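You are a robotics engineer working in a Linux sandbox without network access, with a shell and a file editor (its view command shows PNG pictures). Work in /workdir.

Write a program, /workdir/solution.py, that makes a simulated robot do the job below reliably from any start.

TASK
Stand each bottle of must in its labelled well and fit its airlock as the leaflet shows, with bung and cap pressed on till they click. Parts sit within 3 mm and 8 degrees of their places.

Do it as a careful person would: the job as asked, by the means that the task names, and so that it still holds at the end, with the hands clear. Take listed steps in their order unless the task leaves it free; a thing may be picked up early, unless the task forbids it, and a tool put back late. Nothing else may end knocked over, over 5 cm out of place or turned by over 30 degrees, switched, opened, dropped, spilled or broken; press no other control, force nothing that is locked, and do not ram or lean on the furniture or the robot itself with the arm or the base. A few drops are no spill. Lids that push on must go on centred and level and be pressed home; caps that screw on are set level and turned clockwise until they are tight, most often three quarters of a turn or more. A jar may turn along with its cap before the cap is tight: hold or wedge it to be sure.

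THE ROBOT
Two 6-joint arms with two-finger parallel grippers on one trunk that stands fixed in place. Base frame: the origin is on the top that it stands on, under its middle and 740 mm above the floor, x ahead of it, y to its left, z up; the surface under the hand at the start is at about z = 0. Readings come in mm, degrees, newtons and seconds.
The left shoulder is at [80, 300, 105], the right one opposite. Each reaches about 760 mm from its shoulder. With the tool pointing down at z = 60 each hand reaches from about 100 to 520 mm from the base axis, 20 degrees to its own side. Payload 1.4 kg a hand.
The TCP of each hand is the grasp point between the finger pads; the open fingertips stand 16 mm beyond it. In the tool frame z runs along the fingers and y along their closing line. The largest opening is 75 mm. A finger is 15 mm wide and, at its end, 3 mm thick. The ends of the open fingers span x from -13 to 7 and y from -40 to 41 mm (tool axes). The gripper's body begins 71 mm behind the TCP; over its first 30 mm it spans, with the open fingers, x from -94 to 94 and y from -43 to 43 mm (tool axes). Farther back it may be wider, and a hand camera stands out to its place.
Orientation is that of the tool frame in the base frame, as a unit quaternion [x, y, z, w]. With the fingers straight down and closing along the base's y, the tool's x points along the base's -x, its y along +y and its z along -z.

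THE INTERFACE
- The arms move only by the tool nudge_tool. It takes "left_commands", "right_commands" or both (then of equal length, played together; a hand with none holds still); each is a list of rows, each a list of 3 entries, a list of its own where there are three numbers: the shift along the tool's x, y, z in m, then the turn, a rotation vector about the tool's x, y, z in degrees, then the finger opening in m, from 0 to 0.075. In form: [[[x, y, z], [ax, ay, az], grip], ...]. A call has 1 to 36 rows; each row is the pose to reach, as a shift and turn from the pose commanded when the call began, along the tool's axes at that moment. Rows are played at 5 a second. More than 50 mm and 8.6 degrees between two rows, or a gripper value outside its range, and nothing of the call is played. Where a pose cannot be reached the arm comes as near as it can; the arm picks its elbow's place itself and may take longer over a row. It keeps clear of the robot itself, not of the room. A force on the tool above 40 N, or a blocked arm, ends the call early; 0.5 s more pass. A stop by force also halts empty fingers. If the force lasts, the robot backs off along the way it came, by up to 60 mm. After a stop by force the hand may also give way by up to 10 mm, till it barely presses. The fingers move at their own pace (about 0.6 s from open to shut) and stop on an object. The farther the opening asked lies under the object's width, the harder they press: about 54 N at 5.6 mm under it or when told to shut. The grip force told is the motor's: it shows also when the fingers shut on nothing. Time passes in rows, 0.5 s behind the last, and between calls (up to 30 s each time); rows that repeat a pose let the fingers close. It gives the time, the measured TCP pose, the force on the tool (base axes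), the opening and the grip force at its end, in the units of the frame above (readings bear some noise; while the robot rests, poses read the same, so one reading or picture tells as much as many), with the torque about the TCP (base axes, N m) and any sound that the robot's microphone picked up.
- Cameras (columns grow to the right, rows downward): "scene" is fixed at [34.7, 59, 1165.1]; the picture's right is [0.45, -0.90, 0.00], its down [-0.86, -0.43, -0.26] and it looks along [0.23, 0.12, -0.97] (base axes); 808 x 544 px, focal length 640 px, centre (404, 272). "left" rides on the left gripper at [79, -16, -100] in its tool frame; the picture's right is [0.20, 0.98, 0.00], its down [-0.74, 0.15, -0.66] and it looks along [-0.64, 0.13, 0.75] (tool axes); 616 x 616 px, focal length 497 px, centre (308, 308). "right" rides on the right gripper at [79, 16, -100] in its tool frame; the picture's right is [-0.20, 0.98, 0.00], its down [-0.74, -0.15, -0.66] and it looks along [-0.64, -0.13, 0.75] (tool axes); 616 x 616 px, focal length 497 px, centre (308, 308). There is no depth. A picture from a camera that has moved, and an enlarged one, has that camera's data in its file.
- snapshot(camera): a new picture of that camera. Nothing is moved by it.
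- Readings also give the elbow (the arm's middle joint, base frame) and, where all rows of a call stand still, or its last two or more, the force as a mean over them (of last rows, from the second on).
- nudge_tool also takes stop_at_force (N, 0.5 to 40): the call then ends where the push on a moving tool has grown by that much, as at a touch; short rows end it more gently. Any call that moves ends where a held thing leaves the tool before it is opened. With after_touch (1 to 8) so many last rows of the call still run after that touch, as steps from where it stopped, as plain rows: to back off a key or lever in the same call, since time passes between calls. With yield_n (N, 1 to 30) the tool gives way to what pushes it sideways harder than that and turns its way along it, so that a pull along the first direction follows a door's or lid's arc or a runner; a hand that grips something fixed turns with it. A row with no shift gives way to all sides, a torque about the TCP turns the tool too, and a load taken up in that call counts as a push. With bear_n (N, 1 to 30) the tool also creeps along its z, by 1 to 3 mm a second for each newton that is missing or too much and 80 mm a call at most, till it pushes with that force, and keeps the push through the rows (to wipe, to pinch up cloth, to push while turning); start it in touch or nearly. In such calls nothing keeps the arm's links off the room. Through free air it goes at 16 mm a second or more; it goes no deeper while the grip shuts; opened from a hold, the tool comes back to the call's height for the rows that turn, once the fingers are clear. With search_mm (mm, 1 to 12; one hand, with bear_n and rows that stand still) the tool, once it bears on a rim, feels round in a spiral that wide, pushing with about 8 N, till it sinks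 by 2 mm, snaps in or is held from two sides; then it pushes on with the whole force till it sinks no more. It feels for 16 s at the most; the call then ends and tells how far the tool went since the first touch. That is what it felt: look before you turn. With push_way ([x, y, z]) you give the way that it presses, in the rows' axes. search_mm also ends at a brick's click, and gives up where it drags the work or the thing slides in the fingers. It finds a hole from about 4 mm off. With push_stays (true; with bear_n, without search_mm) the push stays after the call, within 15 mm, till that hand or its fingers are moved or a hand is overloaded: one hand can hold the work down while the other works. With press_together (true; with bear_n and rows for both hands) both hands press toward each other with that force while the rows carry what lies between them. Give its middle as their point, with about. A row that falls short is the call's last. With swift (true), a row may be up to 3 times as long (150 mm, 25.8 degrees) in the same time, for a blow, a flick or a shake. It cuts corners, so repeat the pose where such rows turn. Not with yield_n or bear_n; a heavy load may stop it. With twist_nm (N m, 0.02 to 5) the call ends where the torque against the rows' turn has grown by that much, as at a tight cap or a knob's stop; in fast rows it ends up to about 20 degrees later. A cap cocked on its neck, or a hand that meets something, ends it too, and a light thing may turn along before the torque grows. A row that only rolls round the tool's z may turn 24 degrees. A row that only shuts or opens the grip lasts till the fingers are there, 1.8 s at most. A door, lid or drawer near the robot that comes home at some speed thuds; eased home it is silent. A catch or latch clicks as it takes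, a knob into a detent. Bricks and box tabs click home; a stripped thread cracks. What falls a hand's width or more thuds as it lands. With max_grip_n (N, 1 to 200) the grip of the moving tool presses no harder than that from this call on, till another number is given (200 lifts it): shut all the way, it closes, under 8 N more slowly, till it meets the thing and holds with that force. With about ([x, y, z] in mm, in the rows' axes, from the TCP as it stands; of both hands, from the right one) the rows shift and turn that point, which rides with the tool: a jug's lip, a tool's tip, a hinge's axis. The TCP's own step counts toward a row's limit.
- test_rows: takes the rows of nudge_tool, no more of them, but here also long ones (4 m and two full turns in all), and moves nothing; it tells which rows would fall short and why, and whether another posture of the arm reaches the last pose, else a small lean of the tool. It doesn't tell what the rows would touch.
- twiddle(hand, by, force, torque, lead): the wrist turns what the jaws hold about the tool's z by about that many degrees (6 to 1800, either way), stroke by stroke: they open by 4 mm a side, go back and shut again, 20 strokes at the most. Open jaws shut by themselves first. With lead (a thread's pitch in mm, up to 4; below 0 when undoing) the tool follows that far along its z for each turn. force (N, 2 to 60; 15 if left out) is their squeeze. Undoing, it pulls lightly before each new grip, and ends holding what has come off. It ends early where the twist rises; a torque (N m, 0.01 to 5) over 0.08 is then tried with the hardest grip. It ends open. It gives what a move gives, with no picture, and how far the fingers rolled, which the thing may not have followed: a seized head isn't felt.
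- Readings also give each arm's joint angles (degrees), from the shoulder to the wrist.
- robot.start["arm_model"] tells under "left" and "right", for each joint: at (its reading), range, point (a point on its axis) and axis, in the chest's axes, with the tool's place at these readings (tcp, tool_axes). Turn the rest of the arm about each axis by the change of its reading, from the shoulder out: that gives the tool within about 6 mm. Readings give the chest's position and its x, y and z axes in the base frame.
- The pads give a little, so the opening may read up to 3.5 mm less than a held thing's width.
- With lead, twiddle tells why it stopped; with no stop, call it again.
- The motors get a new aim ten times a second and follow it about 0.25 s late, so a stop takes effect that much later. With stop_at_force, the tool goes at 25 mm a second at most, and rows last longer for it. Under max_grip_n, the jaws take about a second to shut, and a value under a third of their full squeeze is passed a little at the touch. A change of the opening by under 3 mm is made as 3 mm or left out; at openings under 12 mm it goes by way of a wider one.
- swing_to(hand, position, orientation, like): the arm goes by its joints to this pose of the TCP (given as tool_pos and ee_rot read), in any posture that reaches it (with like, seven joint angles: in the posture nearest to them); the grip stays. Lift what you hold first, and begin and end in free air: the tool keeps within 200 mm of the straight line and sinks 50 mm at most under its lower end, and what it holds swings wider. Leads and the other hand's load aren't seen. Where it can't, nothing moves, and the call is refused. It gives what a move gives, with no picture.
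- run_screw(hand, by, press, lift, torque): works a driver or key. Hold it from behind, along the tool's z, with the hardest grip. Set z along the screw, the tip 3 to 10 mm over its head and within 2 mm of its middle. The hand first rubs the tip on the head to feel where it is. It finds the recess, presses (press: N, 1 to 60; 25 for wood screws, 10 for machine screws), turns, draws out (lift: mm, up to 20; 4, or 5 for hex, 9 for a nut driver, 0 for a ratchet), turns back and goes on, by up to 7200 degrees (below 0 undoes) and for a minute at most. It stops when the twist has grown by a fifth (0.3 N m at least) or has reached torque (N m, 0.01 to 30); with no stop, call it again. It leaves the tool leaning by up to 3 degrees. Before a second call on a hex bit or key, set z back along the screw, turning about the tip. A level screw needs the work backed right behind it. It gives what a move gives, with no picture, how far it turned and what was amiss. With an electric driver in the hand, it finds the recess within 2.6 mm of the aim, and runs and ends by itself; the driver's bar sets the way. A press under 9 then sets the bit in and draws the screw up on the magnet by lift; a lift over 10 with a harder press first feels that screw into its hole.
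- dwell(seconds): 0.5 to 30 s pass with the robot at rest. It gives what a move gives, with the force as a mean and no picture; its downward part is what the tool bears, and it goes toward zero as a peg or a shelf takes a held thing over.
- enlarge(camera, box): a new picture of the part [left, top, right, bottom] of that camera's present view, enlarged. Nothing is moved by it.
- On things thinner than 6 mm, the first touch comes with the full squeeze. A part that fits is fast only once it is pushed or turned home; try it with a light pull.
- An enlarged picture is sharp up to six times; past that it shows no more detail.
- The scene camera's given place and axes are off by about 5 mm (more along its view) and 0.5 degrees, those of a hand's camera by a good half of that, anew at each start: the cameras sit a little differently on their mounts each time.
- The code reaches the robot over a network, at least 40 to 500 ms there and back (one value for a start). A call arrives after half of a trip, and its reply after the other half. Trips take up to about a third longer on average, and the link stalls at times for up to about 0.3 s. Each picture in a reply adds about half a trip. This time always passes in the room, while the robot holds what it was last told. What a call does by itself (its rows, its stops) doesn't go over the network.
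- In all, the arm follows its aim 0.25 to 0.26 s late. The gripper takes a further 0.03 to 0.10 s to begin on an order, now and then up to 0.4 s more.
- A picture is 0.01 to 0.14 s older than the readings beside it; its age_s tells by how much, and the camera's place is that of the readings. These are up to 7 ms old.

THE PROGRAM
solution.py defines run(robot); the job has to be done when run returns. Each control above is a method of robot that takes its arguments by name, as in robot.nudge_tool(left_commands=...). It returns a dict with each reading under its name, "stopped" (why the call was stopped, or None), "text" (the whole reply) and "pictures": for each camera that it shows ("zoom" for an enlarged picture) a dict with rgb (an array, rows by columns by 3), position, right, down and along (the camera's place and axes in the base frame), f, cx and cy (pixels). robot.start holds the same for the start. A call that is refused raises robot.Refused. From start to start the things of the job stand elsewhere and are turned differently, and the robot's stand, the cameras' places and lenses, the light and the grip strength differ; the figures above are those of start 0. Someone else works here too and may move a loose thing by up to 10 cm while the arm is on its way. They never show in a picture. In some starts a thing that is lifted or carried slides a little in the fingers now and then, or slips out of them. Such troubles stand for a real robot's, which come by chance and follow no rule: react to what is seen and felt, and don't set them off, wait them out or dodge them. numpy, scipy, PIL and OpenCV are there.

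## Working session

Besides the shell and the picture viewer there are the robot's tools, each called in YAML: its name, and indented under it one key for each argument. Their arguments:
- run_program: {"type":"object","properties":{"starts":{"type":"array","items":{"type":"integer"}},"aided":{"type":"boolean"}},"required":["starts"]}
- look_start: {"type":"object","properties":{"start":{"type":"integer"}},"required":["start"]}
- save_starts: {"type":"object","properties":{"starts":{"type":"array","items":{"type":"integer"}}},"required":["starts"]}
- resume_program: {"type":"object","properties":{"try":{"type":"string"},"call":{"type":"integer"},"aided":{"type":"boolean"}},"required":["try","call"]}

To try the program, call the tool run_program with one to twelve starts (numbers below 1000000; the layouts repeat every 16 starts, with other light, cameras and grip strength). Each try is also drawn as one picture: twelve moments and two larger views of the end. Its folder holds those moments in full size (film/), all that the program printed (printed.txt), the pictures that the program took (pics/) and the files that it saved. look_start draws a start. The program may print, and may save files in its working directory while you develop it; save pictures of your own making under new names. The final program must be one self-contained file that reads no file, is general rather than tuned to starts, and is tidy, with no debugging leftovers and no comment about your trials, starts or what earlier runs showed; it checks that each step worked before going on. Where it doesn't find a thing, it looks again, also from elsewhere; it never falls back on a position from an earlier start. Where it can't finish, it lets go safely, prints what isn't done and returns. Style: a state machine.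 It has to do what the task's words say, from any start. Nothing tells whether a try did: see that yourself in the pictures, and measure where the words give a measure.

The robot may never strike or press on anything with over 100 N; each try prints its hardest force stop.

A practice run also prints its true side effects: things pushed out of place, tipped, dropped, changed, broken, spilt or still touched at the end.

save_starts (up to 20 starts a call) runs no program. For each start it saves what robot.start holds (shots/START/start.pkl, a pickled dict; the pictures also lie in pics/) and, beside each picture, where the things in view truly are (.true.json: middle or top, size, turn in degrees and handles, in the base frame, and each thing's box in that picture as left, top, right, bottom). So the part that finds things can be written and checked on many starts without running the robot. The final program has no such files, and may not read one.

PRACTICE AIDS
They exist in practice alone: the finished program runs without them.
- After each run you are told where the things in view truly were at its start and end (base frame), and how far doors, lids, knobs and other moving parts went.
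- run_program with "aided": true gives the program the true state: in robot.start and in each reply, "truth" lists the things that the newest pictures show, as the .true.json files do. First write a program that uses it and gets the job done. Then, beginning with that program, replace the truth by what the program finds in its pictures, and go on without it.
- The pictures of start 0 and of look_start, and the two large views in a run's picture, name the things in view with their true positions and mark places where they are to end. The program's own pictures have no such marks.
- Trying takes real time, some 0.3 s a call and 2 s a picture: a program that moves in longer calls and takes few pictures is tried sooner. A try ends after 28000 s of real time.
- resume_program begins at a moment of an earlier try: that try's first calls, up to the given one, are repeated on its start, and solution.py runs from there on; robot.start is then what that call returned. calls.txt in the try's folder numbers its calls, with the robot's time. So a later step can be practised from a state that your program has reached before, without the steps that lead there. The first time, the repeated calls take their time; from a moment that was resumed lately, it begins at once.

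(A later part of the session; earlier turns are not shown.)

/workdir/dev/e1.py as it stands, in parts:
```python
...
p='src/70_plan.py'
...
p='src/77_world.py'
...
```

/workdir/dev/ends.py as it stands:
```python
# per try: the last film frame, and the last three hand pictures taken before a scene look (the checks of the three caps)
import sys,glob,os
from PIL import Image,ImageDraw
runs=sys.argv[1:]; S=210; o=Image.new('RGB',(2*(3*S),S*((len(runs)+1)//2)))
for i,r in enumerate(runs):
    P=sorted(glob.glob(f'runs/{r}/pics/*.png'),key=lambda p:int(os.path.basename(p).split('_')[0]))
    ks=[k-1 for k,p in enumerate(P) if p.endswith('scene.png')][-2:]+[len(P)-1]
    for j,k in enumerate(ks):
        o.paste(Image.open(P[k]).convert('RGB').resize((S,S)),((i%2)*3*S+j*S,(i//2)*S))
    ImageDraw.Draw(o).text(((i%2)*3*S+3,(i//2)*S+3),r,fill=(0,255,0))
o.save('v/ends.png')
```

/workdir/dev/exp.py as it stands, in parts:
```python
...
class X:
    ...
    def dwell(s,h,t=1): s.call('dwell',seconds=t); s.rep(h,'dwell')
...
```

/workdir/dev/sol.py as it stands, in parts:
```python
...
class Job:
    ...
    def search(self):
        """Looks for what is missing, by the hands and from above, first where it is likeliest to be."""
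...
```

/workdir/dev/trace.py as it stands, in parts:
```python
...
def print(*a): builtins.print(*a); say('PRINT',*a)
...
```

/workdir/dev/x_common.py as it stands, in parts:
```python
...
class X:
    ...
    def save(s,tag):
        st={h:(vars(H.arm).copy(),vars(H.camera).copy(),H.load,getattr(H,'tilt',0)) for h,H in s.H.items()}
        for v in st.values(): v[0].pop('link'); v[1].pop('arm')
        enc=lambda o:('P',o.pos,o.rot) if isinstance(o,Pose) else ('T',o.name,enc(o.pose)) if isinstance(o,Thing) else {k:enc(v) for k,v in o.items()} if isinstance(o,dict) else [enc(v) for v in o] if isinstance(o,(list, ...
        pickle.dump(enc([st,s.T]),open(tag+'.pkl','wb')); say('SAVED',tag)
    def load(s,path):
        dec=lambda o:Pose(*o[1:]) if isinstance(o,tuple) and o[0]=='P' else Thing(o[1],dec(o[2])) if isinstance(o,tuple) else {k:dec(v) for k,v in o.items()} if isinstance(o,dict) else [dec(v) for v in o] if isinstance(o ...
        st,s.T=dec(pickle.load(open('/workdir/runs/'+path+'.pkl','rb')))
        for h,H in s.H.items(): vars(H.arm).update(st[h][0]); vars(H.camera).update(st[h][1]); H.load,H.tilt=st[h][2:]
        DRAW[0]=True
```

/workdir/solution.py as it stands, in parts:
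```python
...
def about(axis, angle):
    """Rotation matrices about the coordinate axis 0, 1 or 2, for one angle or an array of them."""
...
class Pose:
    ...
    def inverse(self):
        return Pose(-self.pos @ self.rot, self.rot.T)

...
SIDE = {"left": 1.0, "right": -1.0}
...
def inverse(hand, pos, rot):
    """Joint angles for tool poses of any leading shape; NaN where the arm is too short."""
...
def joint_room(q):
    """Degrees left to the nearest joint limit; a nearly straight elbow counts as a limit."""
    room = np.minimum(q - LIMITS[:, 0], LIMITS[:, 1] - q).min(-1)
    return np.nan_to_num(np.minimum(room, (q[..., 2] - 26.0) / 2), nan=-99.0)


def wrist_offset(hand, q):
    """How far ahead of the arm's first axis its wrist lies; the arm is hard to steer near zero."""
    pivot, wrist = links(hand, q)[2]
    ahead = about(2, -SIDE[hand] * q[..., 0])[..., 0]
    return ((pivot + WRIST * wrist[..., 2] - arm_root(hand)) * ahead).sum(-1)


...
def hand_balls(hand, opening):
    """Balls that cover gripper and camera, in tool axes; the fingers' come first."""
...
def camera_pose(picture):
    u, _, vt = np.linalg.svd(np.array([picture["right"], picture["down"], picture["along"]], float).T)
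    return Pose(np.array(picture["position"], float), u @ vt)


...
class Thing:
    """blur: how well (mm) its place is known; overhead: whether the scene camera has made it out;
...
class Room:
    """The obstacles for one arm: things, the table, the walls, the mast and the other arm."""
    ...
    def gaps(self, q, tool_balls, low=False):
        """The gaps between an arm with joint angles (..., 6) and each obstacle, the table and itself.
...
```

View /workdir/v/ends.png

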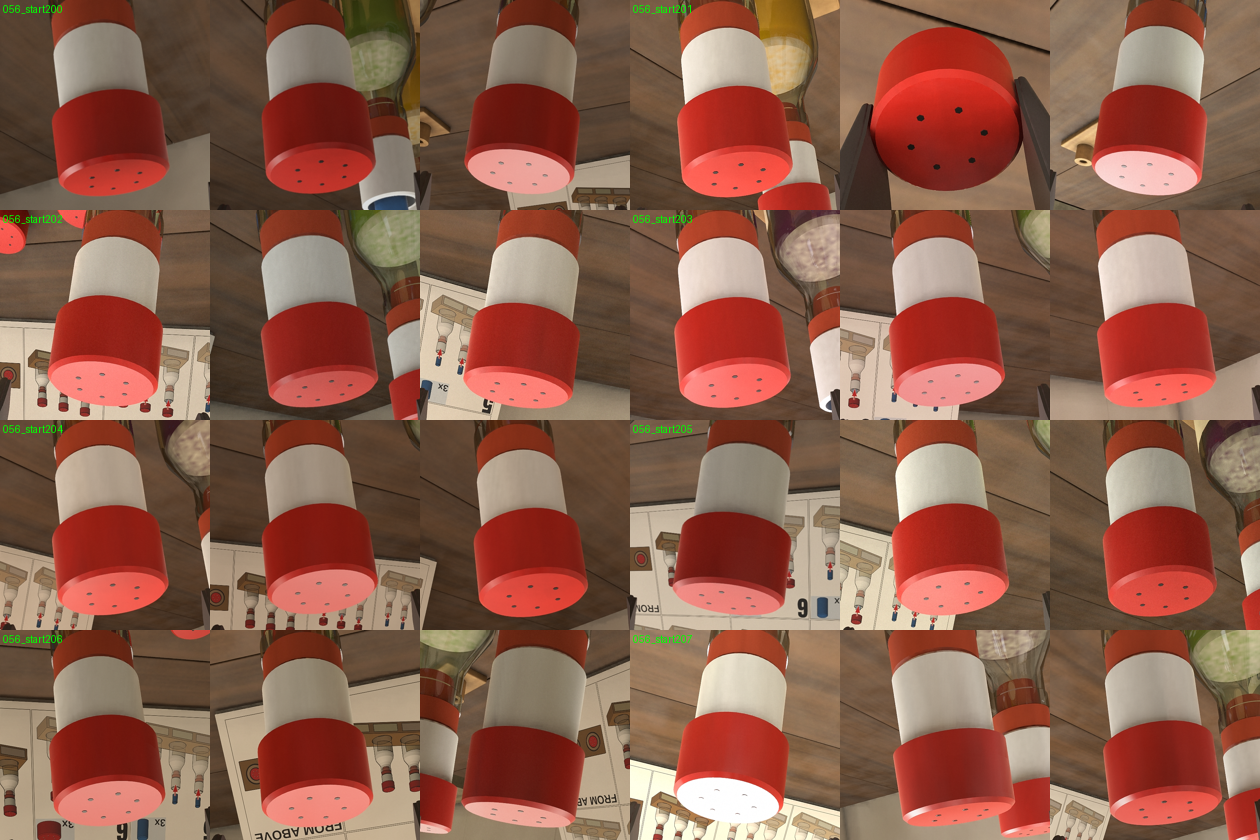

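run_program:
  starts: [208,209,210,211,212,213,214,215]

```text
start 208: the program ran to its end; ended at 2029 s after 1072 calls; force stops 0; side effects: none; picture: runs/057_start208/film.png
truly, at the start (base frame, mm): bottle holder middle [294.0, 241.0, 19.0], turned 76.0 degrees; plum must bottle middle [368.0, -8.0, 71.0], turned -62.0 degrees; airlock cup middle [169.0, -84.0, 32.0], turned 111.0 degrees; airlock bell middle [215.0, 55.0, 17.0], turned 24.0 degrees; grape must bottle middle [486.0, 436.0, 71.0], turned 124.0 degrees; airlock cup middle [323.0, -251.0, 32.0], turned 118.0 degrees; airlock bell middle [392.0, -212.0, 17.0], turned 153.0 degrees; quince must bottle middle [308.0, 494.0, 71.0], turned -150.0 degrees; airlock cup middle [540.0, -229.0, 17.0], turned -141.0 degrees; airlock bell middle [524.0, -177.0, 17.0], turned 77.0 degrees; rubber bung middle [470.0, 218.0, 14.0], turned 75.0 degrees; airlock cap middle [261.0, -76.0, 12.0], turned -95.0 degrees; rubber bung middle [155.0, 445.0, 14.0], turned 136.0 degrees; airlock cap middle [599.0, -41.0, 12.0], turned -127.0 degrees; rubber bung middle [408.0, 464.0, 14.0], turned -148.0 degrees; airlock holder middle [451.0, -237.0, 15.0], turned -92.0 degrees
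truly, at the end (base frame, mm): bottle holder middle [294.0, 240.0, 19.0], turned 76.0 degrees; plum must bottle middle [271.0, 146.0, 81.0], turned -52.0 degrees; grape must bottle middle [292.0, 240.0, 81.0], turned 94.0 degrees; quince must bottle middle [318.0, 332.0, 81.0], turned 179.0 degrees; airlock cup middle [317.0, 332.0, 176.0], turned -169.0 degrees; airlock cap middle [271.0, 147.0, 204.0], turned -69.0 degrees; airlock cap middle [317.0, 332.0, 204.0], turned -48.0 degrees; rubber bung middle [318.0, 332.0, 150.0], turned 137.0 degrees; airlock cap middle [292.0, 240.0, 204.0], turned 159.0 degrees
Setback in carry: the left arm was stopped: stopped in row 15 (left hand): the held thing left the tool; the commanded pose is now the measured one
Setback in fetch: the bung is not to be seen where it should be
Setback in fetch: the cup is not to be seen where it should be
All three airlocks are fitted.

start 209: the program ran to its end; ended at 1524 s after 851 calls; force stops 0; side effects: none; picture: runs/057_start209/film.png
truly, at the start (base frame, mm): bottle holder middle [299.0, 87.0, 19.0], turned -93.0 degrees; plum must bottle middle [414.0, 304.0, 71.0], turned 143.0 degrees; airlock cup middle [505.0, -76.0, 32.0], turned -90.0 degrees; airlock bell middle [419.0, 96.0, 17.0], turned -128.0 degrees; grape must bottle middle [282.0, 395.0, 71.0], turned 95.0 degrees; airlock cup middle [115.0, -55.0, 32.0], turned -158.0 degrees; airlock bell middle [192.0, -140.0, 17.0], turned 176.0 degrees; quince must bottle middle [496.0, -1.0, 71.0], turned -112.0 degrees; airlock cup middle [344.0, -215.0, 32.0], turned -52.0 degrees; airlock bell middle [535.0, -265.0, 17.0], turned 41.0 degrees; rubber bung middle [619.0, 239.0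, 14.0], turned 113.0 degrees; rubber bung middle [187.0, 185.0, 14.0], turned -158.0 degrees; airlock cap middle [406.0, -106.0, 12.0], turned 30.0 degrees; rubber bung middle [216.0, 269.0, 14.0], turned 71.0 degrees; airlock cap middle [290.0, -308.0, 12.0], turned -162.0 degrees; airlock holder middle [440.0, -270.0, 15.0], turned -90.0 degrees
truly, at the end (base frame, mm): bottle holder middle [299.0, 87.0, 19.0], turned -93.0 degrees; plum must bottle middle [303.0, 182.0, 81.0], turned 117.0 degrees; airlock cup middle [299.0, 86.0, 176.0], turned -59.0 degrees; grape must bottle middle [299.0, 86.0, 81.0], turned 27.0 degrees; airlock cup middle [295.0, -10.0, 176.0], turned -77.0 degrees; quince must bottle middle [295.0, -9.0, 81.0], turned -128.0 degrees; airlock cup middle [303.0, 183.0, 176.0], turned -14.0 degrees; airlock cap middle [299.0, 86.0, 204.0], turned 114.0 degrees; rubber bung middle [299.0, 86.0, 150.0], turned -170.0 degrees; airlock cap middle [303.0, 183.0, 204.0], turned 89.0 degrees; rubber bung middle [295.0, -9.0, 150.0], turned -8.0 degrees; airlock cap middle [295.0, -10.0, 204.0], turned -78.0 degrees
Setback in fetch: the cup is not to be seen where it should be
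All three airlocks are fitted.

start 210: the program ran to its end; ended at 2097 s after 987 calls; force stops 0; side effects: none; picture: runs/057_start210/film.png
truly, at the start (base frame, mm): bottle holder middle [282.0, 137.0, 19.0], turned -85.0 degrees; plum must bottle middle [409.0, 84.0, 71.0], turned -105.0 degrees; airlock cup middle [501.0, -98.0, 40.0], turned -100.0 degrees; airlock bell middle [388.0, 196.0, 17.0], turned -169.0 degrees; grape must bottle middle [505.0, 281.0, 71.0], turned 120.0 degrees; airlock cup middle [425.0, -279.0, 32.0], turned -21.0 degrees; airlock bell middle [199.0, -212.0, 17.0], turned -9.0 degrees; quince must bottle middle [280.0, 513.0, 71.0], turned -130.0 degrees; airlock cup middle [128.0, -182.0, 32.0], turned -85.0 degrees; airlock bell middle [370.0, -92.0, 17.0], turned 77.0 degrees; rubber bung middle [110.0, 136.0, 14.0], turned 142.0 degrees; airlock cap middle [226.0, -56.0, 12.0], turned -53.0 degrees; rubber bung middle [303.0, 363.0, 14.0], turned 87.0 degrees; airlock cap middle [394.0, -383.0, 12.0], turned 117.0 degrees; rubber bung middle [408.0, 284.0, 14.0], turned -107.0 degrees; airlock cap middle [216.0, -345.0, 12.0], turned -65.0 degrees
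truly, at the end (base frame, mm): bottle holder middle [282.0, 137.0, 19.0], turned -85.0 degrees; plum must bottle middle [273.0, 233.0, 81.0], turned -89.0 degrees; airlock cup middle [281.0, 137.0, 176.0], turned -115.0 degrees; grape must bottle middle [280.0, 137.0, 81.0], turned 87.0 degrees; airlock cup middle [292.0, 42.0, 176.0], turned 28.0 degrees; quince must bottle middle [292.0, 42.0, 81.0], turned 145.0 degrees; airlock cup middle [273.0, 233.0, 176.0], turned 30.0 degrees; rubber bung middle [280.0, 137.0, 150.0], turned 104.0 degrees; airlock cap middle [273.0, 233.0, 204.0], turned -74.0 degrees; rubber bung middle [292.0, 42.0, 150.0], turned 51.0 degrees; airlock cap middle [292.0, 42.0, 204.0], turned -174.0 degrees; rubber bung middle [273.0, 233.0, 150.0], turned -106.0 degrees; airlock cap middle [281.0, 137.0, 204.0], turned 84.0 degrees
Setback in fetch: the left hand does not get where it is sent
Setback in fetch: the bell is not to be seen where it should be
Setback in fetch: the bell is not to be seen where it should be
Setback in fetch: the left hand does not get where it is sent
Setback in fetch: the left hand does not get where it is sent
All three airlocks are fitted.

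start 211: the program ran to its end; ended at 1784 s after 984 calls; force stops 0; side effects: none; picture: runs/057_start211/film.png
truly, at the start (base frame, mm): bottle holder middle [210.0, -116.0, 19.0], turned -176.0 degrees; plum must bottle middle [419.0, 28.0, 71.0], turned 172.0 degrees; airlock cup middle [307.0, -572.0, 32.0], turned -57.0 degrees; airlock bell middle [294.0, -285.0, 17.0], turned -17.0 degrees; grape must bottle middle [108.0, 68.0, 71.0], turned -48.0 degrees; airlock cup middle [397.0, -226.0, 32.0], turned 5.0 degrees; airlock bell middle [489.0, -302.0, 17.0], turned 69.0 degrees; quince must bottle middle [439.0, -107.0, 71.0], turned 8.0 degrees; airlock cup middle [135.0, -582.0, 32.0], turned 118.0 degrees; rubber bung middle [163.0, -264.0, 14.0], turned -72.0 degrees; airlock cap middle [336.0, -225.0, 12.0], turned -70.0 degrees; rubber bung middle [518.0, 245.0, 14.0], turned -54.0 degrees; airlock cap middle [323.0, -714.0, 12.0], turned 101.0 degrees; rubber bung middle [445.0, 163.0, 14.0], turned 65.0 degrees; airlock cap middle [311.0, -352.0, 12.0], turned 93.0 degrees; airlock holder middle [440.0, -520.0, 15.0], turned -90.0 degrees
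truly, at the end (base frame, mm): bottle holder middle [211.0, -116.0, 19.0], turned -176.0 degrees; plum must bottle middle [304.0, -109.0, 81.0], turned 168.0 degrees; airlock cup middle [115.0, -123.0, 176.0], turned 69.0 degrees; grape must bottle middle [211.0, -114.0, 81.0], turned -100.0 degrees; airlock cup middle [304.0, -109.0, 176.0], turned 33.0 degrees; quince must bottle middle [115.0, -123.0, 81.0], turned 54.0 degrees; airlock cup middle [212.0, -115.0, 176.0], turned -113.0 degrees; rubber bung middle [211.0, -114.0, 150.0], turned -40.0 degrees; airlock cap middle [304.0, -109.0, 204.0], turned -37.0 degrees; airlock cap middle [212.0, -115.0, 204.0], turned -151.0 degrees; rubber bung middle [115.0, -123.0, 150.0], turned -6.0 degrees; airlock cap middle [115.0, -123.0, 204.0], turned -159.0 degrees
All three airlocks are fitted.

start 212: the program ran to its end; ended at 1632 s after 967 calls; force stops 0; side effects: none; picture: runs/057_start212/film.png
truly, at the start (base frame, mm): bottle holder middle [297.0, -27.0, 19.0], turned -107.0 degrees; plum must bottle middle [232.0, 211.0, 71.0], turned 97.0 degrees; airlock cup middle [478.0, -113.0, 32.0], turned 59.0 degrees; airlock bell middle [152.0, -125.0, 17.0], turned -94.0 degrees; grape must bottle middle [318.0, 239.0, 71.0], turned 77.0 degrees; airlock cup middle [466.0, -218.0, 32.0], turned 42.0 degrees; airlock bell middle [358.0, -307.0, 17.0], turned 6.0 degrees; quince must bottle middle [438.0, 397.0, 71.0], turned 154.0 degrees; airlock cup middle [173.0, -527.0, 32.0], turned 143.0 degrees; airlock bell middle [193.0, -404.0, 17.0], turned 116.0 degrees; rubber bung middle [474.0, 60.0, 14.0], turned -102.0 degrees; airlock cap middle [330.0, -514.0, 12.0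], turned -140.0 degrees; rubber bung middle [286.0, 425.0, 14.0], turned 39.0 degrees; airlock cap middle [271.0, -375.0, 12.0], turned 176.0 degrees; rubber bung middle [528.0, 205.0, 14.0], turned -176.0 degrees; airlock cap middle [407.0, -527.0, 12.0], turned 30.0 degrees
truly, at the end (base frame, mm): bottle holder middle [298.0, -27.0, 19.0], turned -107.0 degrees; plum must bottle middle [325.0, 64.0, 81.0], turned 75.0 degrees; airlock cup middle [269.0, -118.0, 176.0], turned 69.0 degrees; airlock bell middle [296.0, -30.0, 195.0], turned -68.0 degrees; grape must bottle middle [296.0, -27.0, 81.0], turned 40.0 degrees; airlock cup middle [326.0, 64.0, 176.0], turned 80.0 degrees; quince must bottle middle [269.0, -118.0, 81.0], turned 31.0 degrees; airlock cup middle [296.0, -28.0, 176.0], turned -97.0 degrees; airlock bell middle [328.0, 64.0, 195.0], turned 148.0 degrees; rubber bung middle [269.0, -118.0, 150.0], turned -116.0 degrees; airlock cap middle [269.0, -118.0, 204.0], turned -64.0 degrees; rubber bung middle [296.0, -27.0, 150.0], turned -50.0 degrees; airlock cap middle [296.0, -28.0, 204.0], turned -90.0 degrees; rubber bung middle [325.0, 64.0, 150.0], turned 154.0 degrees; airlock cap middle [326.0, 64.0, 204.0], turned 117.0 degrees
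Setback in fetch: the bung is not to be seen where it should be
All three airlocks are fitted.

start 213: the program ran to its end; ended at 1775 s after 895 calls; force stops 0; side effects: none; picture: runs/057_start213/film.png
truly, at the start (base frame, mm): bottle holder middle [256.0, -52.0, 19.0], turned -20.0 degrees; plum must bottle middle [207.0, 289.0, 71.0], turned 127.0 degrees; airlock cup middle [236.0, -277.0, 32.0], turned 98.0 degrees; airlock bell middle [276.0, -183.0, 17.0], turned -92.0 degrees; grape must bottle middle [443.0, 400.0, 71.0], turned -159.0 degrees; airlock cup middle [208.0, -399.0, 32.0], turned -6.0 degrees; airlock bell middle [544.0, -444.0, 17.0], turned -109.0 degrees; quince must bottle middle [197.0, 110.0, 71.0], turned 112.0 degrees; airlock cup middle [150.0, -275.0, 32.0], turned 118.0 degrees; airlock bell middle [318.0, -234.0, 17.0], turned -7.0 degrees; rubber bung middle [403.0, 198.0, 14.0], turned 34.0 degrees; airlock cap middle [286.0, -535.0, 12.0], turned -93.0 degrees; rubber bung middle [317.0, 132.0, 14.0], turned -2.0 degrees; airlock cap middle [305.0, -453.0, 12.0], turned 156.0 degrees; rubber bung middle [400.0, 125.0, 14.0], turned -81.0 degrees; airlock cap middle [351.0, -357.0, 12.0], turned 36.0 degrees
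truly, at the end (base frame, mm): bottle holder middle [256.0, -53.0, 19.0], turned -20.0 degrees; plum must bottle middle [165.0, -20.0, 81.0], turned 82.0 degrees; airlock bell middle [165.0, -21.0, 195.0], turned -137.0 degrees; grape must bottle middle [253.0, -53.0, 81.0], turned 126.0 degrees; airlock cup middle [253.0, -53.0, 176.0], turned 118.0 degrees; quince must bottle middle [345.0, -85.0, 81.0], turned 113.0 degrees; airlock cup middle [346.0, -84.0, 176.0], turned -150.0 degrees; airlock cap middle [346.0, -84.0, 204.0], turned -11.0 degrees; rubber bung middle [253.0, -53.0, 150.0], turned -26.0 degrees; airlock cap middle [253.0, -53.0, 204.0], turned -111.0 degrees; rubber bung middle [345.0, -85.0, 150.0], turned -108.0 degrees; airlock cap middle [165.0, -20.0, 204.0], turned 123.0 degrees
All three airlocks are fitted.

start 214: the program ran to its end; ended at 1717 s after 849 calls; force stops 0; side effects: none; picture: runs/057_start214/film.png
truly, at the start (base frame, mm): bottle holder middle [349.0, 186.0, 19.0], turned -87.0 degrees; plum must bottle middle [232.0, 389.0, 71.0], turned 149.0 degrees; airlock cup middle [217.0, 171.0, 32.0], turned -61.0 degrees; airlock bell middle [451.0, -2.0, 17.0], turned 128.0 degrees; grape must bottle middle [316.0, 641.0, 71.0], turned -174.0 degrees; airlock cup middle [604.0, 7.0, 32.0], turned 151.0 degrees; airlock bell middle [191.0, -50.0, 17.0], turned -1.0 degrees; quince must bottle middle [200.0, 290.0, 71.0], turned -89.0 degrees; airlock cup middle [355.0, -125.0, 40.0], turned 46.0 degrees; airlock bell middle [495.0, -268.0, 17.0], turned 98.0 degrees; rubber bung middle [507.0, 647.0, 14.0], turned 67.0 degrees; airlock cap middle [173.0, -281.0, 12.0], turned 92.0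 degrees; rubber bung middle [469.0, 254.0, 14.0], turned 136.0 degrees; airlock cap middle [454.0, -169.0, 12.0], turned -105.0 degrees; rubber bung middle [92.0, 563.0, 14.0], turned -135.0 degrees; airlock cap middle [118.0, 5.0, 12.0], turned -103.0 degrees
truly, at the end (base frame, mm): bottle holder middle [349.0, 186.0, 19.0], turned -87.0 degrees; plum must bottle middle [344.0, 282.0, 81.0], turned 108.0 degrees; airlock cup middle [355.0, 91.0, 176.0], turned -81.0 degrees; grape must bottle middle [348.0, 184.0, 81.0], turned 110.0 degrees; airlock cup middle [348.0, 184.0, 176.0], turned 176.0 degrees; quince must bottle middle [355.0, 90.0, 81.0], turned -113.0 degrees; airlock cup middle [343.0, 282.0, 176.0], turned 109.0 degrees; rubber bung middle [355.0, 90.0, 150.0], turned 0.0 degrees; airlock cap middle [348.0, 184.0, 204.0], turned -127.0 degrees; rubber bung middle [348.0, 184.0, 150.0], turned 165.0 degrees; airlock cap middle [355.0, 91.0, 204.0], turned -67.0 degrees; airlock cap middle [343.0, 282.0, 204.0], turned 49.0 degrees
Setback in fetch: the bung is not to be seen where it should be
All three airlocks are fitted.

start 215: the program ran to its end; ended at 1580 s after 786 calls; force stops 0; side effects: none; picture: runs/057_start215/film.png
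truly, at the start (base frame, mm): bottle holder middle [374.0, 202.0, 19.0], turned -8.0 degrees; plum must bottle middle [230.0, 425.0, 71.0], turned 131.0 degrees; airlock cup middle [582.0, -117.0, 32.0], turned 20.0 degrees; airlock bell middle [571.0, 197.0, 17.0], turned 90.0 degrees; grape must bottle middle [137.0, 636.0, 71.0], turned 23.0 degrees; airlock cup middle [354.0, -31.0, 17.0], turned 80.0 degrees; airlock bell middle [265.0, -29.0, 17.0], turned 154.0 degrees; quince must bottle middle [510.0, 339.0, 71.0], turned -100.0 degrees; airlock cup middle [222.0, 54.0, 32.0], turned -100.0 degrees; airlock bell middle [509.0, -122.0, 17.0], turned 50.0 degrees; rubber bung middle [388.0, 313.0, 14.0], turned 131.0 degrees; airlock cap middle [525.0, 23.0, 12.0], turned -98.0 degrees; airlock cap middle [111.0, -123.0, 12.0], turned -124.0 degrees; rubber bung middle [202.0, 544.0, 14.0], turned 96.0 degrees; airlock cap middle [249.0, -204.0, 12.0], turned -85.0 degrees; airlock holder middle [440.0, -120.0, 15.0], turned -90.0 degrees
truly, at the end (base frame, mm): bottle holder middle [374.0, 202.0, 19.0], turned -8.0 degrees; plum must bottle middle [278.0, 213.0, 81.0], turned 64.0 degrees; grape must bottle middle [375.0, 201.0, 81.0], turned -68.0 degrees; quince must bottle middle [469.0, 187.0, 81.0], turned -116.0 degrees; airlock cup middle [469.0, 187.0, 176.0], turned -60.0 degrees; airlock cap middle [278.0, 213.0, 204.0], turned -92.0 degrees; rubber bung middle [469.0, 187.0, 150.0], turned -158.0 degrees; airlock cap middle [469.0, 187.0, 204.0], turned -35.0 degrees; airlock cap middle [374.0, 202.0, 204.0], turned -28.0 degrees
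All three airlocks are fitted.
```

```bash
cd /workdir && python3 dev/ends.py 057_start2{08,09,10,11,12,13,14,15} && python3 - <<'EOF'
from PIL import Image
o=Image.open('v/ends.png'); o.resize((945,630)).save('v/ends.png')
EOF
```

```text
(no output)
```

View /workdir/v/ends.png

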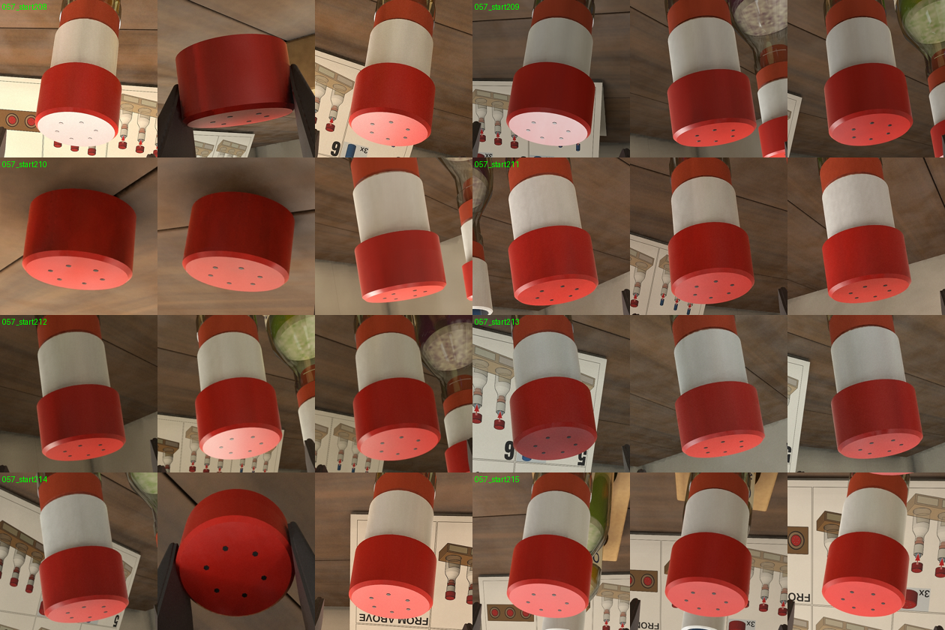

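View /workdir/runs/057_start210/film.png

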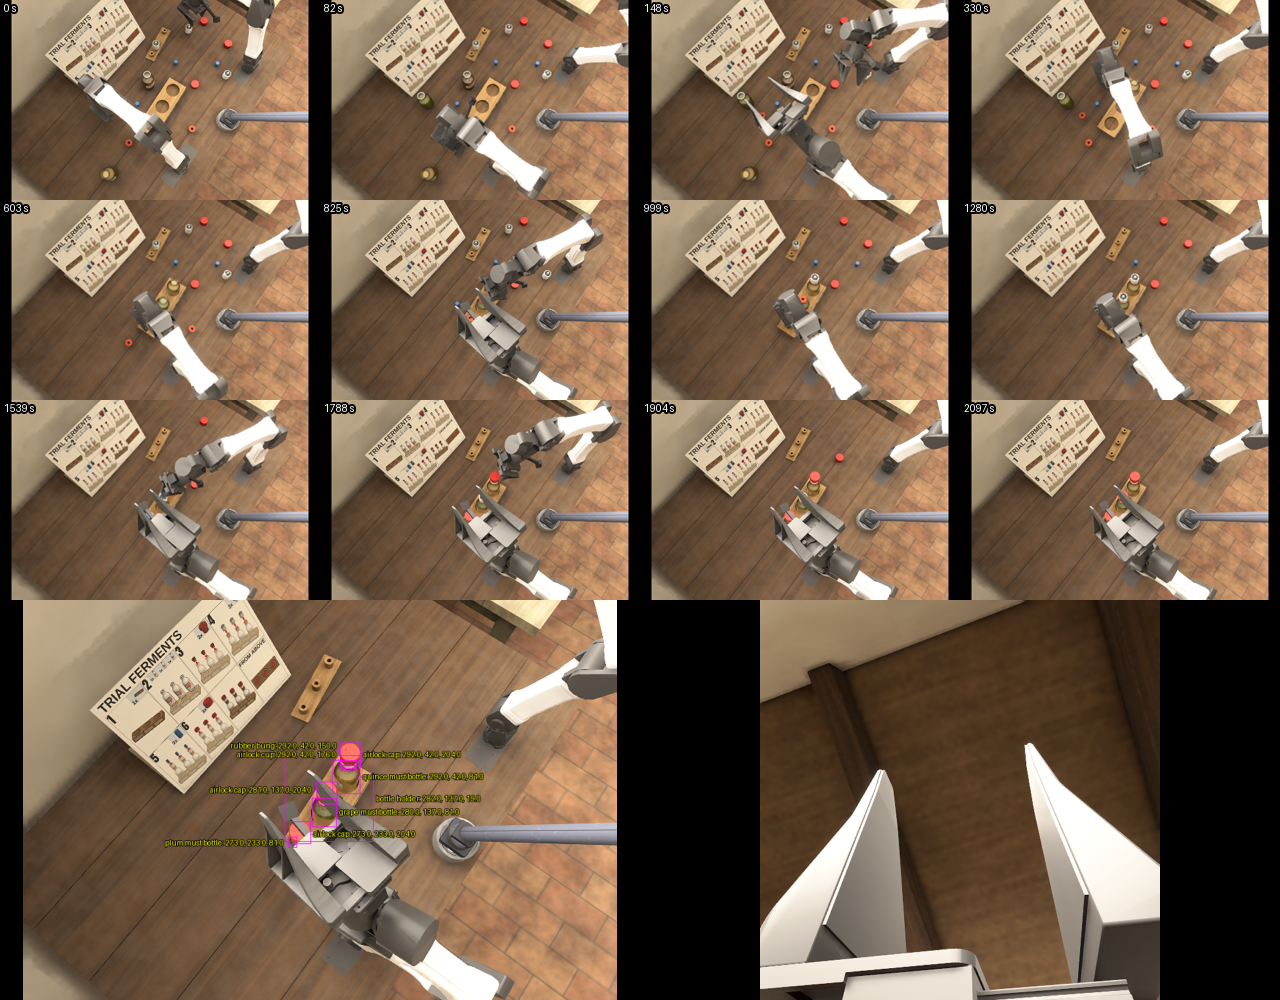

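```bash
cd /workdir && export OMP_NUM_THREADS=1 OPENBLAS_NUM_THREADS=1 && python3 - <<'EOF'
import glob,os,json
from solution import *
d='runs/057_start210/'
P=sorted(glob.glob(d+'pics/*.json'),key=lambda p:int(os.path.basename(p).split('_')[0]))
J=[(os.path.basename(p)[:-5],json.load(open(p))) for p in P]
import pickle
st=pickle.load(open('shots/2/start.pkl','rb'))
mounts={s:Pose(np.array(st[s+'_tool_pos']),Rotation.from_quat(st[s+'_ee_rot']).as_matrix()).inverse()@camera_pose(st['pictures'][s]) for s in SIDE}
things=[Thing('holder',Pose(np.array([282.,137,0]),about(2,-85.)))]
for f,xy in dict(plum=(273,233),grape=(280,137),quince=(292,42)).items():
    things+=[Thing(f,Pose(np.array([*xy,10.]))),Thing('cup',Pose(np.array([*xy,144.])))]
class A: hand='left'
room=Room(A,things,np.array([[60,-300,100,40.]]),(-900,900),False)
side=None
for k,(n,j) in enumerate(J[-75:]):
    if n.endswith(('left','right')): side=n.split('_')[1]
    if 'position' not in j or j['position'][2]>700 or side!='left': continue
    tool=camera_pose(j)@mounts['left'].inverse(); q=inverse('left',tool.pos,tool.rot)
    g=room.gaps(q,hand_balls('left',59.),True)
    print(n,tool.pos.round(),q.round(),'limit %.0f wrist %.0f things %.0f floor %.0f self %.0f'%(joint_room(q),wrist_offset('left',q),g[:-2].min(),g[-2],g[-1]))
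EOF
```

```text
794_left [167. -57.  80.] [ 82.  21.  90.  68. 124.  89.] limit 20 wrist 368 things 30 floor 93 self 193
799_zoom [200. -57.  46.] [ 77.  21.  98.  54. 123.  83.] limit 34 wrist 367 things 35 floor 57 self 192
803_zoom [216. -57.  23.] [ 74.  23. 101.  47. 123.  80.] limit 38 wrist 370 things 13 floor 34 self 192
807_zoom [215. -54.  65.] [ 74.  20.  95.  57. 123.  79.] limit 31 wrist 369 things 24 floor 77 self 203
809_zoom [266. 236. 259.] [ 16. -27.  97.  74.  89.   3.] limit 14 wrist 154 things 39 floor 122 self 86
814_zoom [269. 232. 242.] [ 16. -28. 102.  70.  89.   3.] limit 18 wrist 159 things 22 floor 122 self 85
819_zoom [270. 234. 224.] [ 16. -29. 107.  67.  89.   2.] limit 21 wrist 160 things 10 floor 121 self 80
824_zoom [267. 232. 228.] [ 17. -30. 107.  67.  88.   2.] limit 21 wrist 155 things 10 floor 121 self 80
828_zoom [268. 232. 225.] [ 16. -29. 107.  67.  88.   2.] limit 21 wrist 159 things 8 floor 121 self 80
832_zoom [268. 233. 225.] [ 16. -29. 107.  67.  88.   2.] limit 21 wrist 159 things 9 floor 121 self 80
835_zoom [268. 233. 215.] [ 16. -30. 110.  65.  88.   2.] limit 23 wrist 159 things 7 floor 121 self 77
838_zoom [267. 234. 213.] [ 16. -31. 111.  65.  88.   2.] limit 23 wrist 157 things 7 floor 120 self 75
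847_zoom [246. 238. 249.] [ 16. -32. 102.  74.  88.   2.] limit 14 wrist 133 things 30 floor 120 self 76
934_left [ 258. -139.   82.] [65. 25. 88. 32. 87. -1.] limit 31 wrist 422 things 70 floor 94 self 226
939_zoom [ 275. -165.   43.] [64. 32. 87. 24. 88. -1.] limit 31 wrist 448 things 48 floor 55 self 241
954_left [ 239. -151.   83.] [ 71.  30.  79.  42. 107.  31.] limit 27 wrist 438 things 90 floor 94 self 230
959_zoom [ 267. -173.   41.] [ 69.  36.  81.  32. 106.  29.] limit 27 wrist 460 things 87 floor 52 self 240
964_zoom [ 264. -174.   44.] [ 69.  35.  81.  31. 106.  29.] limit 28 wrist 458 things 86 floor 55 self 240
```

```bash
cd /workdir && python3 - <<'EOF'
import glob,os,re
d='runs/057_start210/'
calls=[l.split() for l in open(d+'calls.txt') if re.match(r'\d',l)]
P=[os.path.basename(p) for p in sorted(glob.glob(d+'pics/*.png'),key=lambda p:int(os.path.basename(p).split('_')[0])) if not os.path.basename(p).startswith('000')]
pc=[int(c[0]) for c in calls if c[3] in('enlarge','snapshot')]
m=dict(zip(P,pc)); print(len(P),len(pc),m['939_zoom.png'],m['964_zoom.png'])
for n in (m['939_zoom.png'],m['964_zoom.png']): print(' '.join(f'{c[0]}:{c[1]}:{c[3][:3]}' for c in calls if n-1<=int(c[0])<=n+11))
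EOF
cat > solution.py <<'EOF'
def run(robot):
    s = robot.start
    for k in s:
        if k.startswith("left_") or k in ("stopped", "time_s", "right_tool_pos", "right_elbow"):
            print(k, s[k])
    print(str(s.get("text"))[:500])
    robot.snapshot(camera="left")
    robot.snapshot(camera="scene")
    print(robot.dwell(seconds=1)["left_contact_force"])
EOF
```

```text
350 350 886 911
885:1882.4:nud 886:1882.8:enl 887:1885.5:nud 888:1887.5:nud 889:1889.3:nud 890:1891.2:nud 891:1892.5:nud 892:1893.8:nud 893:1902.0:nud 894:1903.2:nud 895:1903.6:sna 896:1904.1:enl 897:1904.8:enl
910:1933.8:nud 911:1934.1:enl 912:1936.8:nud 913:1938.7:nud 914:1940.6:nud 915:1942.7:nud 916:1943.9:nud 917:1945.2:nud 918:1953.4:nud 919:1954.7:nud 920:1955.0:sna 921:1955.6:enl 922:1956.2:enl
```

resume_program:
  try: "057_start210"
  call: 915

```text
start 210: the program ran to its end; ended at 1946 s after 3 calls; force stops 0; side effects: none; picture: runs/058_start210/film.png
truly, at the start (base frame, mm): bottle holder middle [282.0, 137.0, 19.0], turned -85.0 degrees; plum must bottle middle [409.0, 84.0, 71.0], turned -105.0 degrees; airlock cup middle [501.0, -98.0, 40.0], turned -100.0 degrees; airlock bell middle [388.0, 196.0, 17.0], turned -169.0 degrees; grape must bottle middle [505.0, 281.0, 71.0], turned 120.0 degrees; airlock cup middle [425.0, -279.0, 32.0], turned -21.0 degrees; airlock bell middle [199.0, -212.0, 17.0], turned -9.0 degrees; quince must bottle middle [280.0, 513.0, 71.0], turned -130.0 degrees; airlock cup middle [128.0, -182.0, 32.0], turned -85.0 degrees; airlock bell middle [370.0, -92.0, 17.0], turned 77.0 degrees; rubber bung middle [110.0, 136.0, 14.0], turned 142.0 degrees; airlock cap middle [226.0, -56.0, 12.0], turned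 -53.0 degrees; rubber bung middle [303.0, 363.0, 14.0], turned 87.0 degrees; airlock cap middle [394.0, -383.0, 12.0], turned 117.0 degrees; rubber bung middle [408.0, 284.0, 14.0], turned -107.0 degrees; airlock cap middle [216.0, -345.0, 12.0], turned -65.0 degrees
truly, at the end (base frame, mm): bottle holder middle [282.0, 137.0, 19.0], turned -85.0 degrees; plum must bottle middle [273.0, 233.0, 81.0], turned -89.0 degrees; airlock cup middle [280.0, 137.0, 176.0], turned -114.0 degrees; grape must bottle middle [280.0, 137.0, 81.0], turned 87.0 degrees; airlock cup middle [292.0, 42.0, 176.0], turned 28.0 degrees; quince must bottle middle [292.0, 42.0, 81.0], turned 145.0 degrees; airlock bell middle [279.0, 136.0, 195.0], turned 36.0 degrees; rubber bung middle [280.0, 137.0, 150.0], turned 104.0 degrees; airlock cap middle [273.0, 233.0, 204.0], turned -74.0 degrees; rubber bung middle [292.0, 42.0, 150.0], turned 51.0 degrees; airlock cap middle [292.0, 42.0, 204.0], turned -174.0 degrees; airlock cap middle [289.0, -189.0, 12.0], turned 17.0 degrees; airlock holder middle [510.0, -128.0, 15.0], turned -79.0 degrees
stopped None
time_s 1942.7
left_tool_pos [266.3, -170.0, 43.2]
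left_ee_rot [0.293, 0.906, -0.121, 0.28]
left_contact_force [1.1, -3.1, 0.1]
left_moment [-0.01, 0.04, 0.01]
left_opening 59.3
left_grasp_force 0.1
left_joint angles [69.1, 34.9, 0.0, 81.5, 31.3, 105.7, 28.7]
left_elbow [121.0, 140.1, 322.0]
right_tool_pos [361.4, -275.6, 729.9]
right_elbow [36.0, -301.0, 365.0]
time_s: 1942.7
left_tool_pos: [266.3, -170.0, 43.2]
left_ee_rot: [0.293, 0.906, -0.121, 0.28]
left_contact_force: [1.1, -3.1, 0.1]
left_moment: [-0.01, 0.04, 0.01]
left_opening: 59.3
left_grasp_force: 0.1
left_joint angles: [69.1, 34.9, 0.0, 81.5, 31.3, 105.7, 28.7]
left_elbow: [121.0, 140.1, 322.0]
right_tool_pos: [361.4, -275.6, 729.9]
right_ee_rot: [-0.041, 0.353, 0.037, 0.934]
right_contact_force: [0.5, -0.6, -0.9]
right_moment: [-0.04, 0.01, -0.04]
right_opening: 58.8
right_grasp_force: 0.1
[0.4, -1.4, 1.2]
```

```bash
cd /workdir && cp /tmp/final_a.py solution.py && md5sum solution.py && ls runs/058_start210/pics | tail -8 | tr '\n' ' ' && python3 - <<'EOF'
from PIL import Image
import glob,os
d='runs/058_start210/'
P=sorted(glob.glob(d+'pics/*.png'),key=lambda p:int(os.path.basename(p).split('_')[0]))
o=Image.new('RGB',(1200,480))
o.paste(Image.open([p for p in P if p.endswith('left.png')][-1]).convert('RGB').resize((480,480)),(0,0))
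o.paste(Image.open(sorted(glob.glob(d+'film/*.png'))[-1]).convert('RGB').resize((720,480)),(480,0))
o.save('v/m210.png')
EOF
```

```text
08d37e29282c8c6dce374fa5e9eb8183  solution.py
978_left.json 978_left.png 979_scene.json 979_scene.png 
```

View /workdir/v/m210.png

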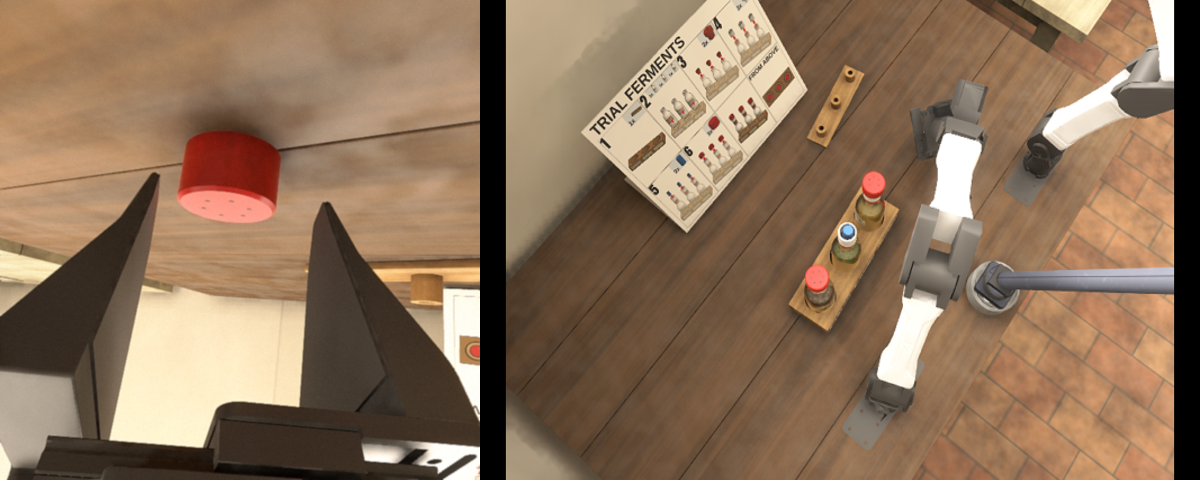

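```bash
cd /workdir && cat > solution.py <<'EOF'
def run(robot):
    print(str(robot.start.get("text"))[500:1300])
    rows = [[[0, 0, z], [0, 0, 0], 0.059] for z in (0.005, 0.01, 0.015, 0.02)]
    print(robot.test_rows(left_commands=rows)["text"][:500])
    for rows in ([[[0, 0, -0.03], [0, 0, 0], 0.059]] * 4, [[[0, 0, 0.03], [0, 0, 0], 0.059]] * 4):
        r = robot.nudge_tool(left_commands=rows)
        print(r["left_tool_pos"], r["left_contact_force"], r["left_moment"], r["stopped"], r["text"][-160:].replace("\n", " | "))
EOF
```

```text
(no output)
```

resume_program:
  try: "057_start210"
  call: 915

```text
start 210: the program ran to its end; ended at 1947 s after 3 calls; force stops 0; side effects: none; picture: runs/059_start210/film.png
truly, at the start (base frame, mm): bottle holder middle [282.0, 137.0, 19.0], turned -85.0 degrees; plum must bottle middle [409.0, 84.0, 71.0], turned -105.0 degrees; airlock cup middle [501.0, -98.0, 40.0], turned -100.0 degrees; airlock bell middle [388.0, 196.0, 17.0], turned -169.0 degrees; grape must bottle middle [505.0, 281.0, 71.0], turned 120.0 degrees; airlock cup middle [425.0, -279.0, 32.0], turned -21.0 degrees; airlock bell middle [199.0, -212.0, 17.0], turned -9.0 degrees; quince must bottle middle [280.0, 513.0, 71.0], turned -130.0 degrees; airlock cup middle [128.0, -182.0, 32.0], turned -85.0 degrees; airlock bell middle [370.0, -92.0, 17.0], turned 77.0 degrees; rubber bung middle [110.0, 136.0, 14.0], turned 142.0 degrees; airlock cap middle [226.0, -56.0, 12.0], turned -53.0 degrees; rubber bung middle [303.0, 363.0, 14.0], turned 87.0 degrees; airlock cap middle [394.0, -383.0, 12.0], turned 117.0 degrees; rubber bung middle [408.0, 284.0, 14.0], turned -107.0 degrees; airlock cap middle [216.0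, -345.0, 12.0], turned -65.0 degrees
truly, at the end (base frame, mm): bottle holder middle [282.0, 137.0, 19.0], turned -85.0 degrees; plum must bottle middle [273.0, 233.0, 81.0], turned -89.0 degrees; airlock cup middle [280.0, 137.0, 176.0], turned -114.0 degrees; grape must bottle middle [280.0, 137.0, 81.0], turned 87.0 degrees; airlock cup middle [292.0, 42.0, 176.0], turned 28.0 degrees; quince must bottle middle [292.0, 42.0, 81.0], turned 145.0 degrees; airlock bell middle [279.0, 136.0, 195.0], turned 36.0 degrees; rubber bung middle [280.0, 137.0, 150.0], turned 104.0 degrees; airlock cap middle [273.0, 233.0, 204.0], turned -74.0 degrees; rubber bung middle [292.0, 42.0, 150.0], turned 51.0 degrees; airlock cap middle [292.0, 42.0, 204.0], turned -174.0 degrees; airlock cap middle [289.0, -189.0, 12.0], turned 17.0 degrees; airlock holder middle [510.0, -128.0, 15.0], turned -79.0 degrees

right_joint angles: [2.1, -9.5, 0.0, 55.4, -4.5, 85.5, 0.7]
right_elbow: [36.0, -301.0, 365.0]
left joints allow a turn about the tool's z of: [150.0, -90.0]
chest position: [-0.0, 0.1, 105.0]
chest axes: [[1.0, 0.0, 0.0], [0.0, 1.0, 0.0], [0.0, 0.0, 1.0]]
stops so far: 7
every row is in reach
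[257.3, -162.9, 67.6] [2.6, -4.0, 0.4] [-0.02, -0.02, -0.09] None  a turn about the tool's z of: [150.0, -90.0] | chest position: [-0.0, 0.1, 105.0] | chest axes: [[1.0, 0.0, 0.0], [0.0, 1.0, 0.0], [0.0, 0.0, 1.0]] | stops so far: 7
[261.2, -165.8, 49.3] [-2.3, 3.1, 0.9] [0.04, 0.03, -0.02] None  a turn about the tool's z of: [150.0, -90.0] | chest position: [-0.0, 0.1, 105.0] | chest axes: [[1.0, 0.0, 0.0], [0.0, 1.0, 0.0], [0.0, 0.0, 1.0]] | stops so far: 7
```

```bash
cd /workdir && cp /tmp/final_a.py solution.py && md5sum solution.py
```

```text
08d37e29282c8c6dce374fa5e9eb8183  solution.py
```

```bash
cd /workdir && export OMP_NUM_THREADS=1 OPENBLAS_NUM_THREADS=1 && grep -c "does not get where" runs/0[45]*/dev.txt | grep -v ":0" | tr '\n' ' '; echo; grep -n "class Log" -A12 dev/off.py | head -24; python3 - <<'EOF'
import pickle,glob,re,collections
for f in sorted(glob.glob('runs/053*/log.pkl')+glob.glob('runs/055*/log.pkl')):
    L=pickle.load(open(f,'rb')); L=L if isinstance(L,dict) else dict(enumerate(L))
    last=0; ev=[]
    for n,e in sorted(L.items()):
        r=e[-1] if isinstance(e[-1],dict) else {}
        m=re.search(r'stops so far: (\d+)',str(r.get('text')))
        v=int(m[1]) if m else r.get('stops so far',last)
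        if v!=last: ev.append((n,str(r.get('stopped'))[:60])); last=v
    print(f.split('/')[1],last,collections.Counter(re.sub(r'\d+','N',s) for _,s in ev))
EOF
```

```text
runs/041_start79/dev.txt:1 runs/048_start82/dev.txt:3 
6:class Log:
7-    def __init__(s,run):
8-        s.start,L=pickle.load(open(glob.glob('/workdir/runs/%s*'%run)[0]+'/log.pkl','rb')); s.L={n:(c,k,r) for n,c,k,r in L}
9-        s.dir=glob.glob('/workdir/runs/%s*'%run)[0]; files=[f for f in sorted(glob.glob(s.dir+'/pics/*.png'),key=lambda f:int(f.split('/')[-1].split('_')[0])) if '/000_' not in f]
10-        s.files=dict(zip([n for n,c,k,r in L if c in('snapshot','enlarge')],files))
11-    def pic(s,n):
12-        p=dict(list(s.L[n][2]['pictures'].values())[0]); p['rgb']=cv2.imdecode(p['rgb'],1) if p['rgb'] is not None else cv2.imread(s.files[n])[...,::-1].copy(); return p
13-    def readings(s,n):
14-        while n>0:
15-            if n in s.L and 'left_tool_pos' in s.L[n][2]: return s.L[n][2]
16-            n-=1
17-        return s.start
18-    def view(s,n,mount_shift=(0,0,0),tint=None):Traceback (most recent call last):
  File "<stdin>", line 6, in <module>
KeyError: -1
```

```bash
cd /workdir && export OMP_NUM_THREADS=1 OPENBLAS_NUM_THREADS=1 && python3 - <<'EOF'
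import pickle,glob,re,collections
for f in sorted(glob.glob('runs/053*/log.pkl')):
    _,L=pickle.load(open(f,'rb')); last=0; ev=[]
    for n,c,k,r in L:
        m=re.search(r'stops so far: (\d+)',str(r.get('text')))
        v=int(m[1]) if m else r.get('stops so far',last)
        if v!=last: ev.append((n,c,str(r.get('stopped'))[:48])); last=v
    print(f.split('/')[1],last,dict(collections.Counter(re.sub(r'\d+','N',s) for _,_,s in ev)),[e[0] for e in ev][:8])
EOF
grep -h "does not get where" runs/041_start79/dev.txt runs/048_start82/dev.txt | cut -c1-90; cat dev/t70.py | head -12
```

```text
053_start192 0 {} []
053_start193 0 {} []
053_start194 5 {'stopped in row N (right hand): the arm was bloc': 4, 'stopped in row N (right hand): the arm was block': 1} [11, 84, 222, 460, 819]
053_start195 0 {} []
053_start196 0 {} []
053_start197 1 {'stopped in row N (right hand): the arm was bloc': 1} [329]
053_start198 0 {} []
053_start199 0 {} []
[752] PRINT Setback in insert: the right hand does not get where it is sent
[556] PRINT Setback in fetch: the left hand does not get where it is sent
[581] PRINT Setback in fetch: the left hand does not get where it is sent
[615] PRINT Setback in fetch: the left hand does not get where it is sent
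from off import *
import sys
L=Log(sys.argv[1])
for n in map(int,sys.argv[2:]):
    c,k,r=L.L[n]
    print(n,c,{a:(np.round(v[0][0],4).tolist(),np.round(v[0][1],1).tolist(),len(v)) if 'comm' in a else v for a,v in k.items()})
    print('   ',r['text'][:700].replace('\n',' | '))
```

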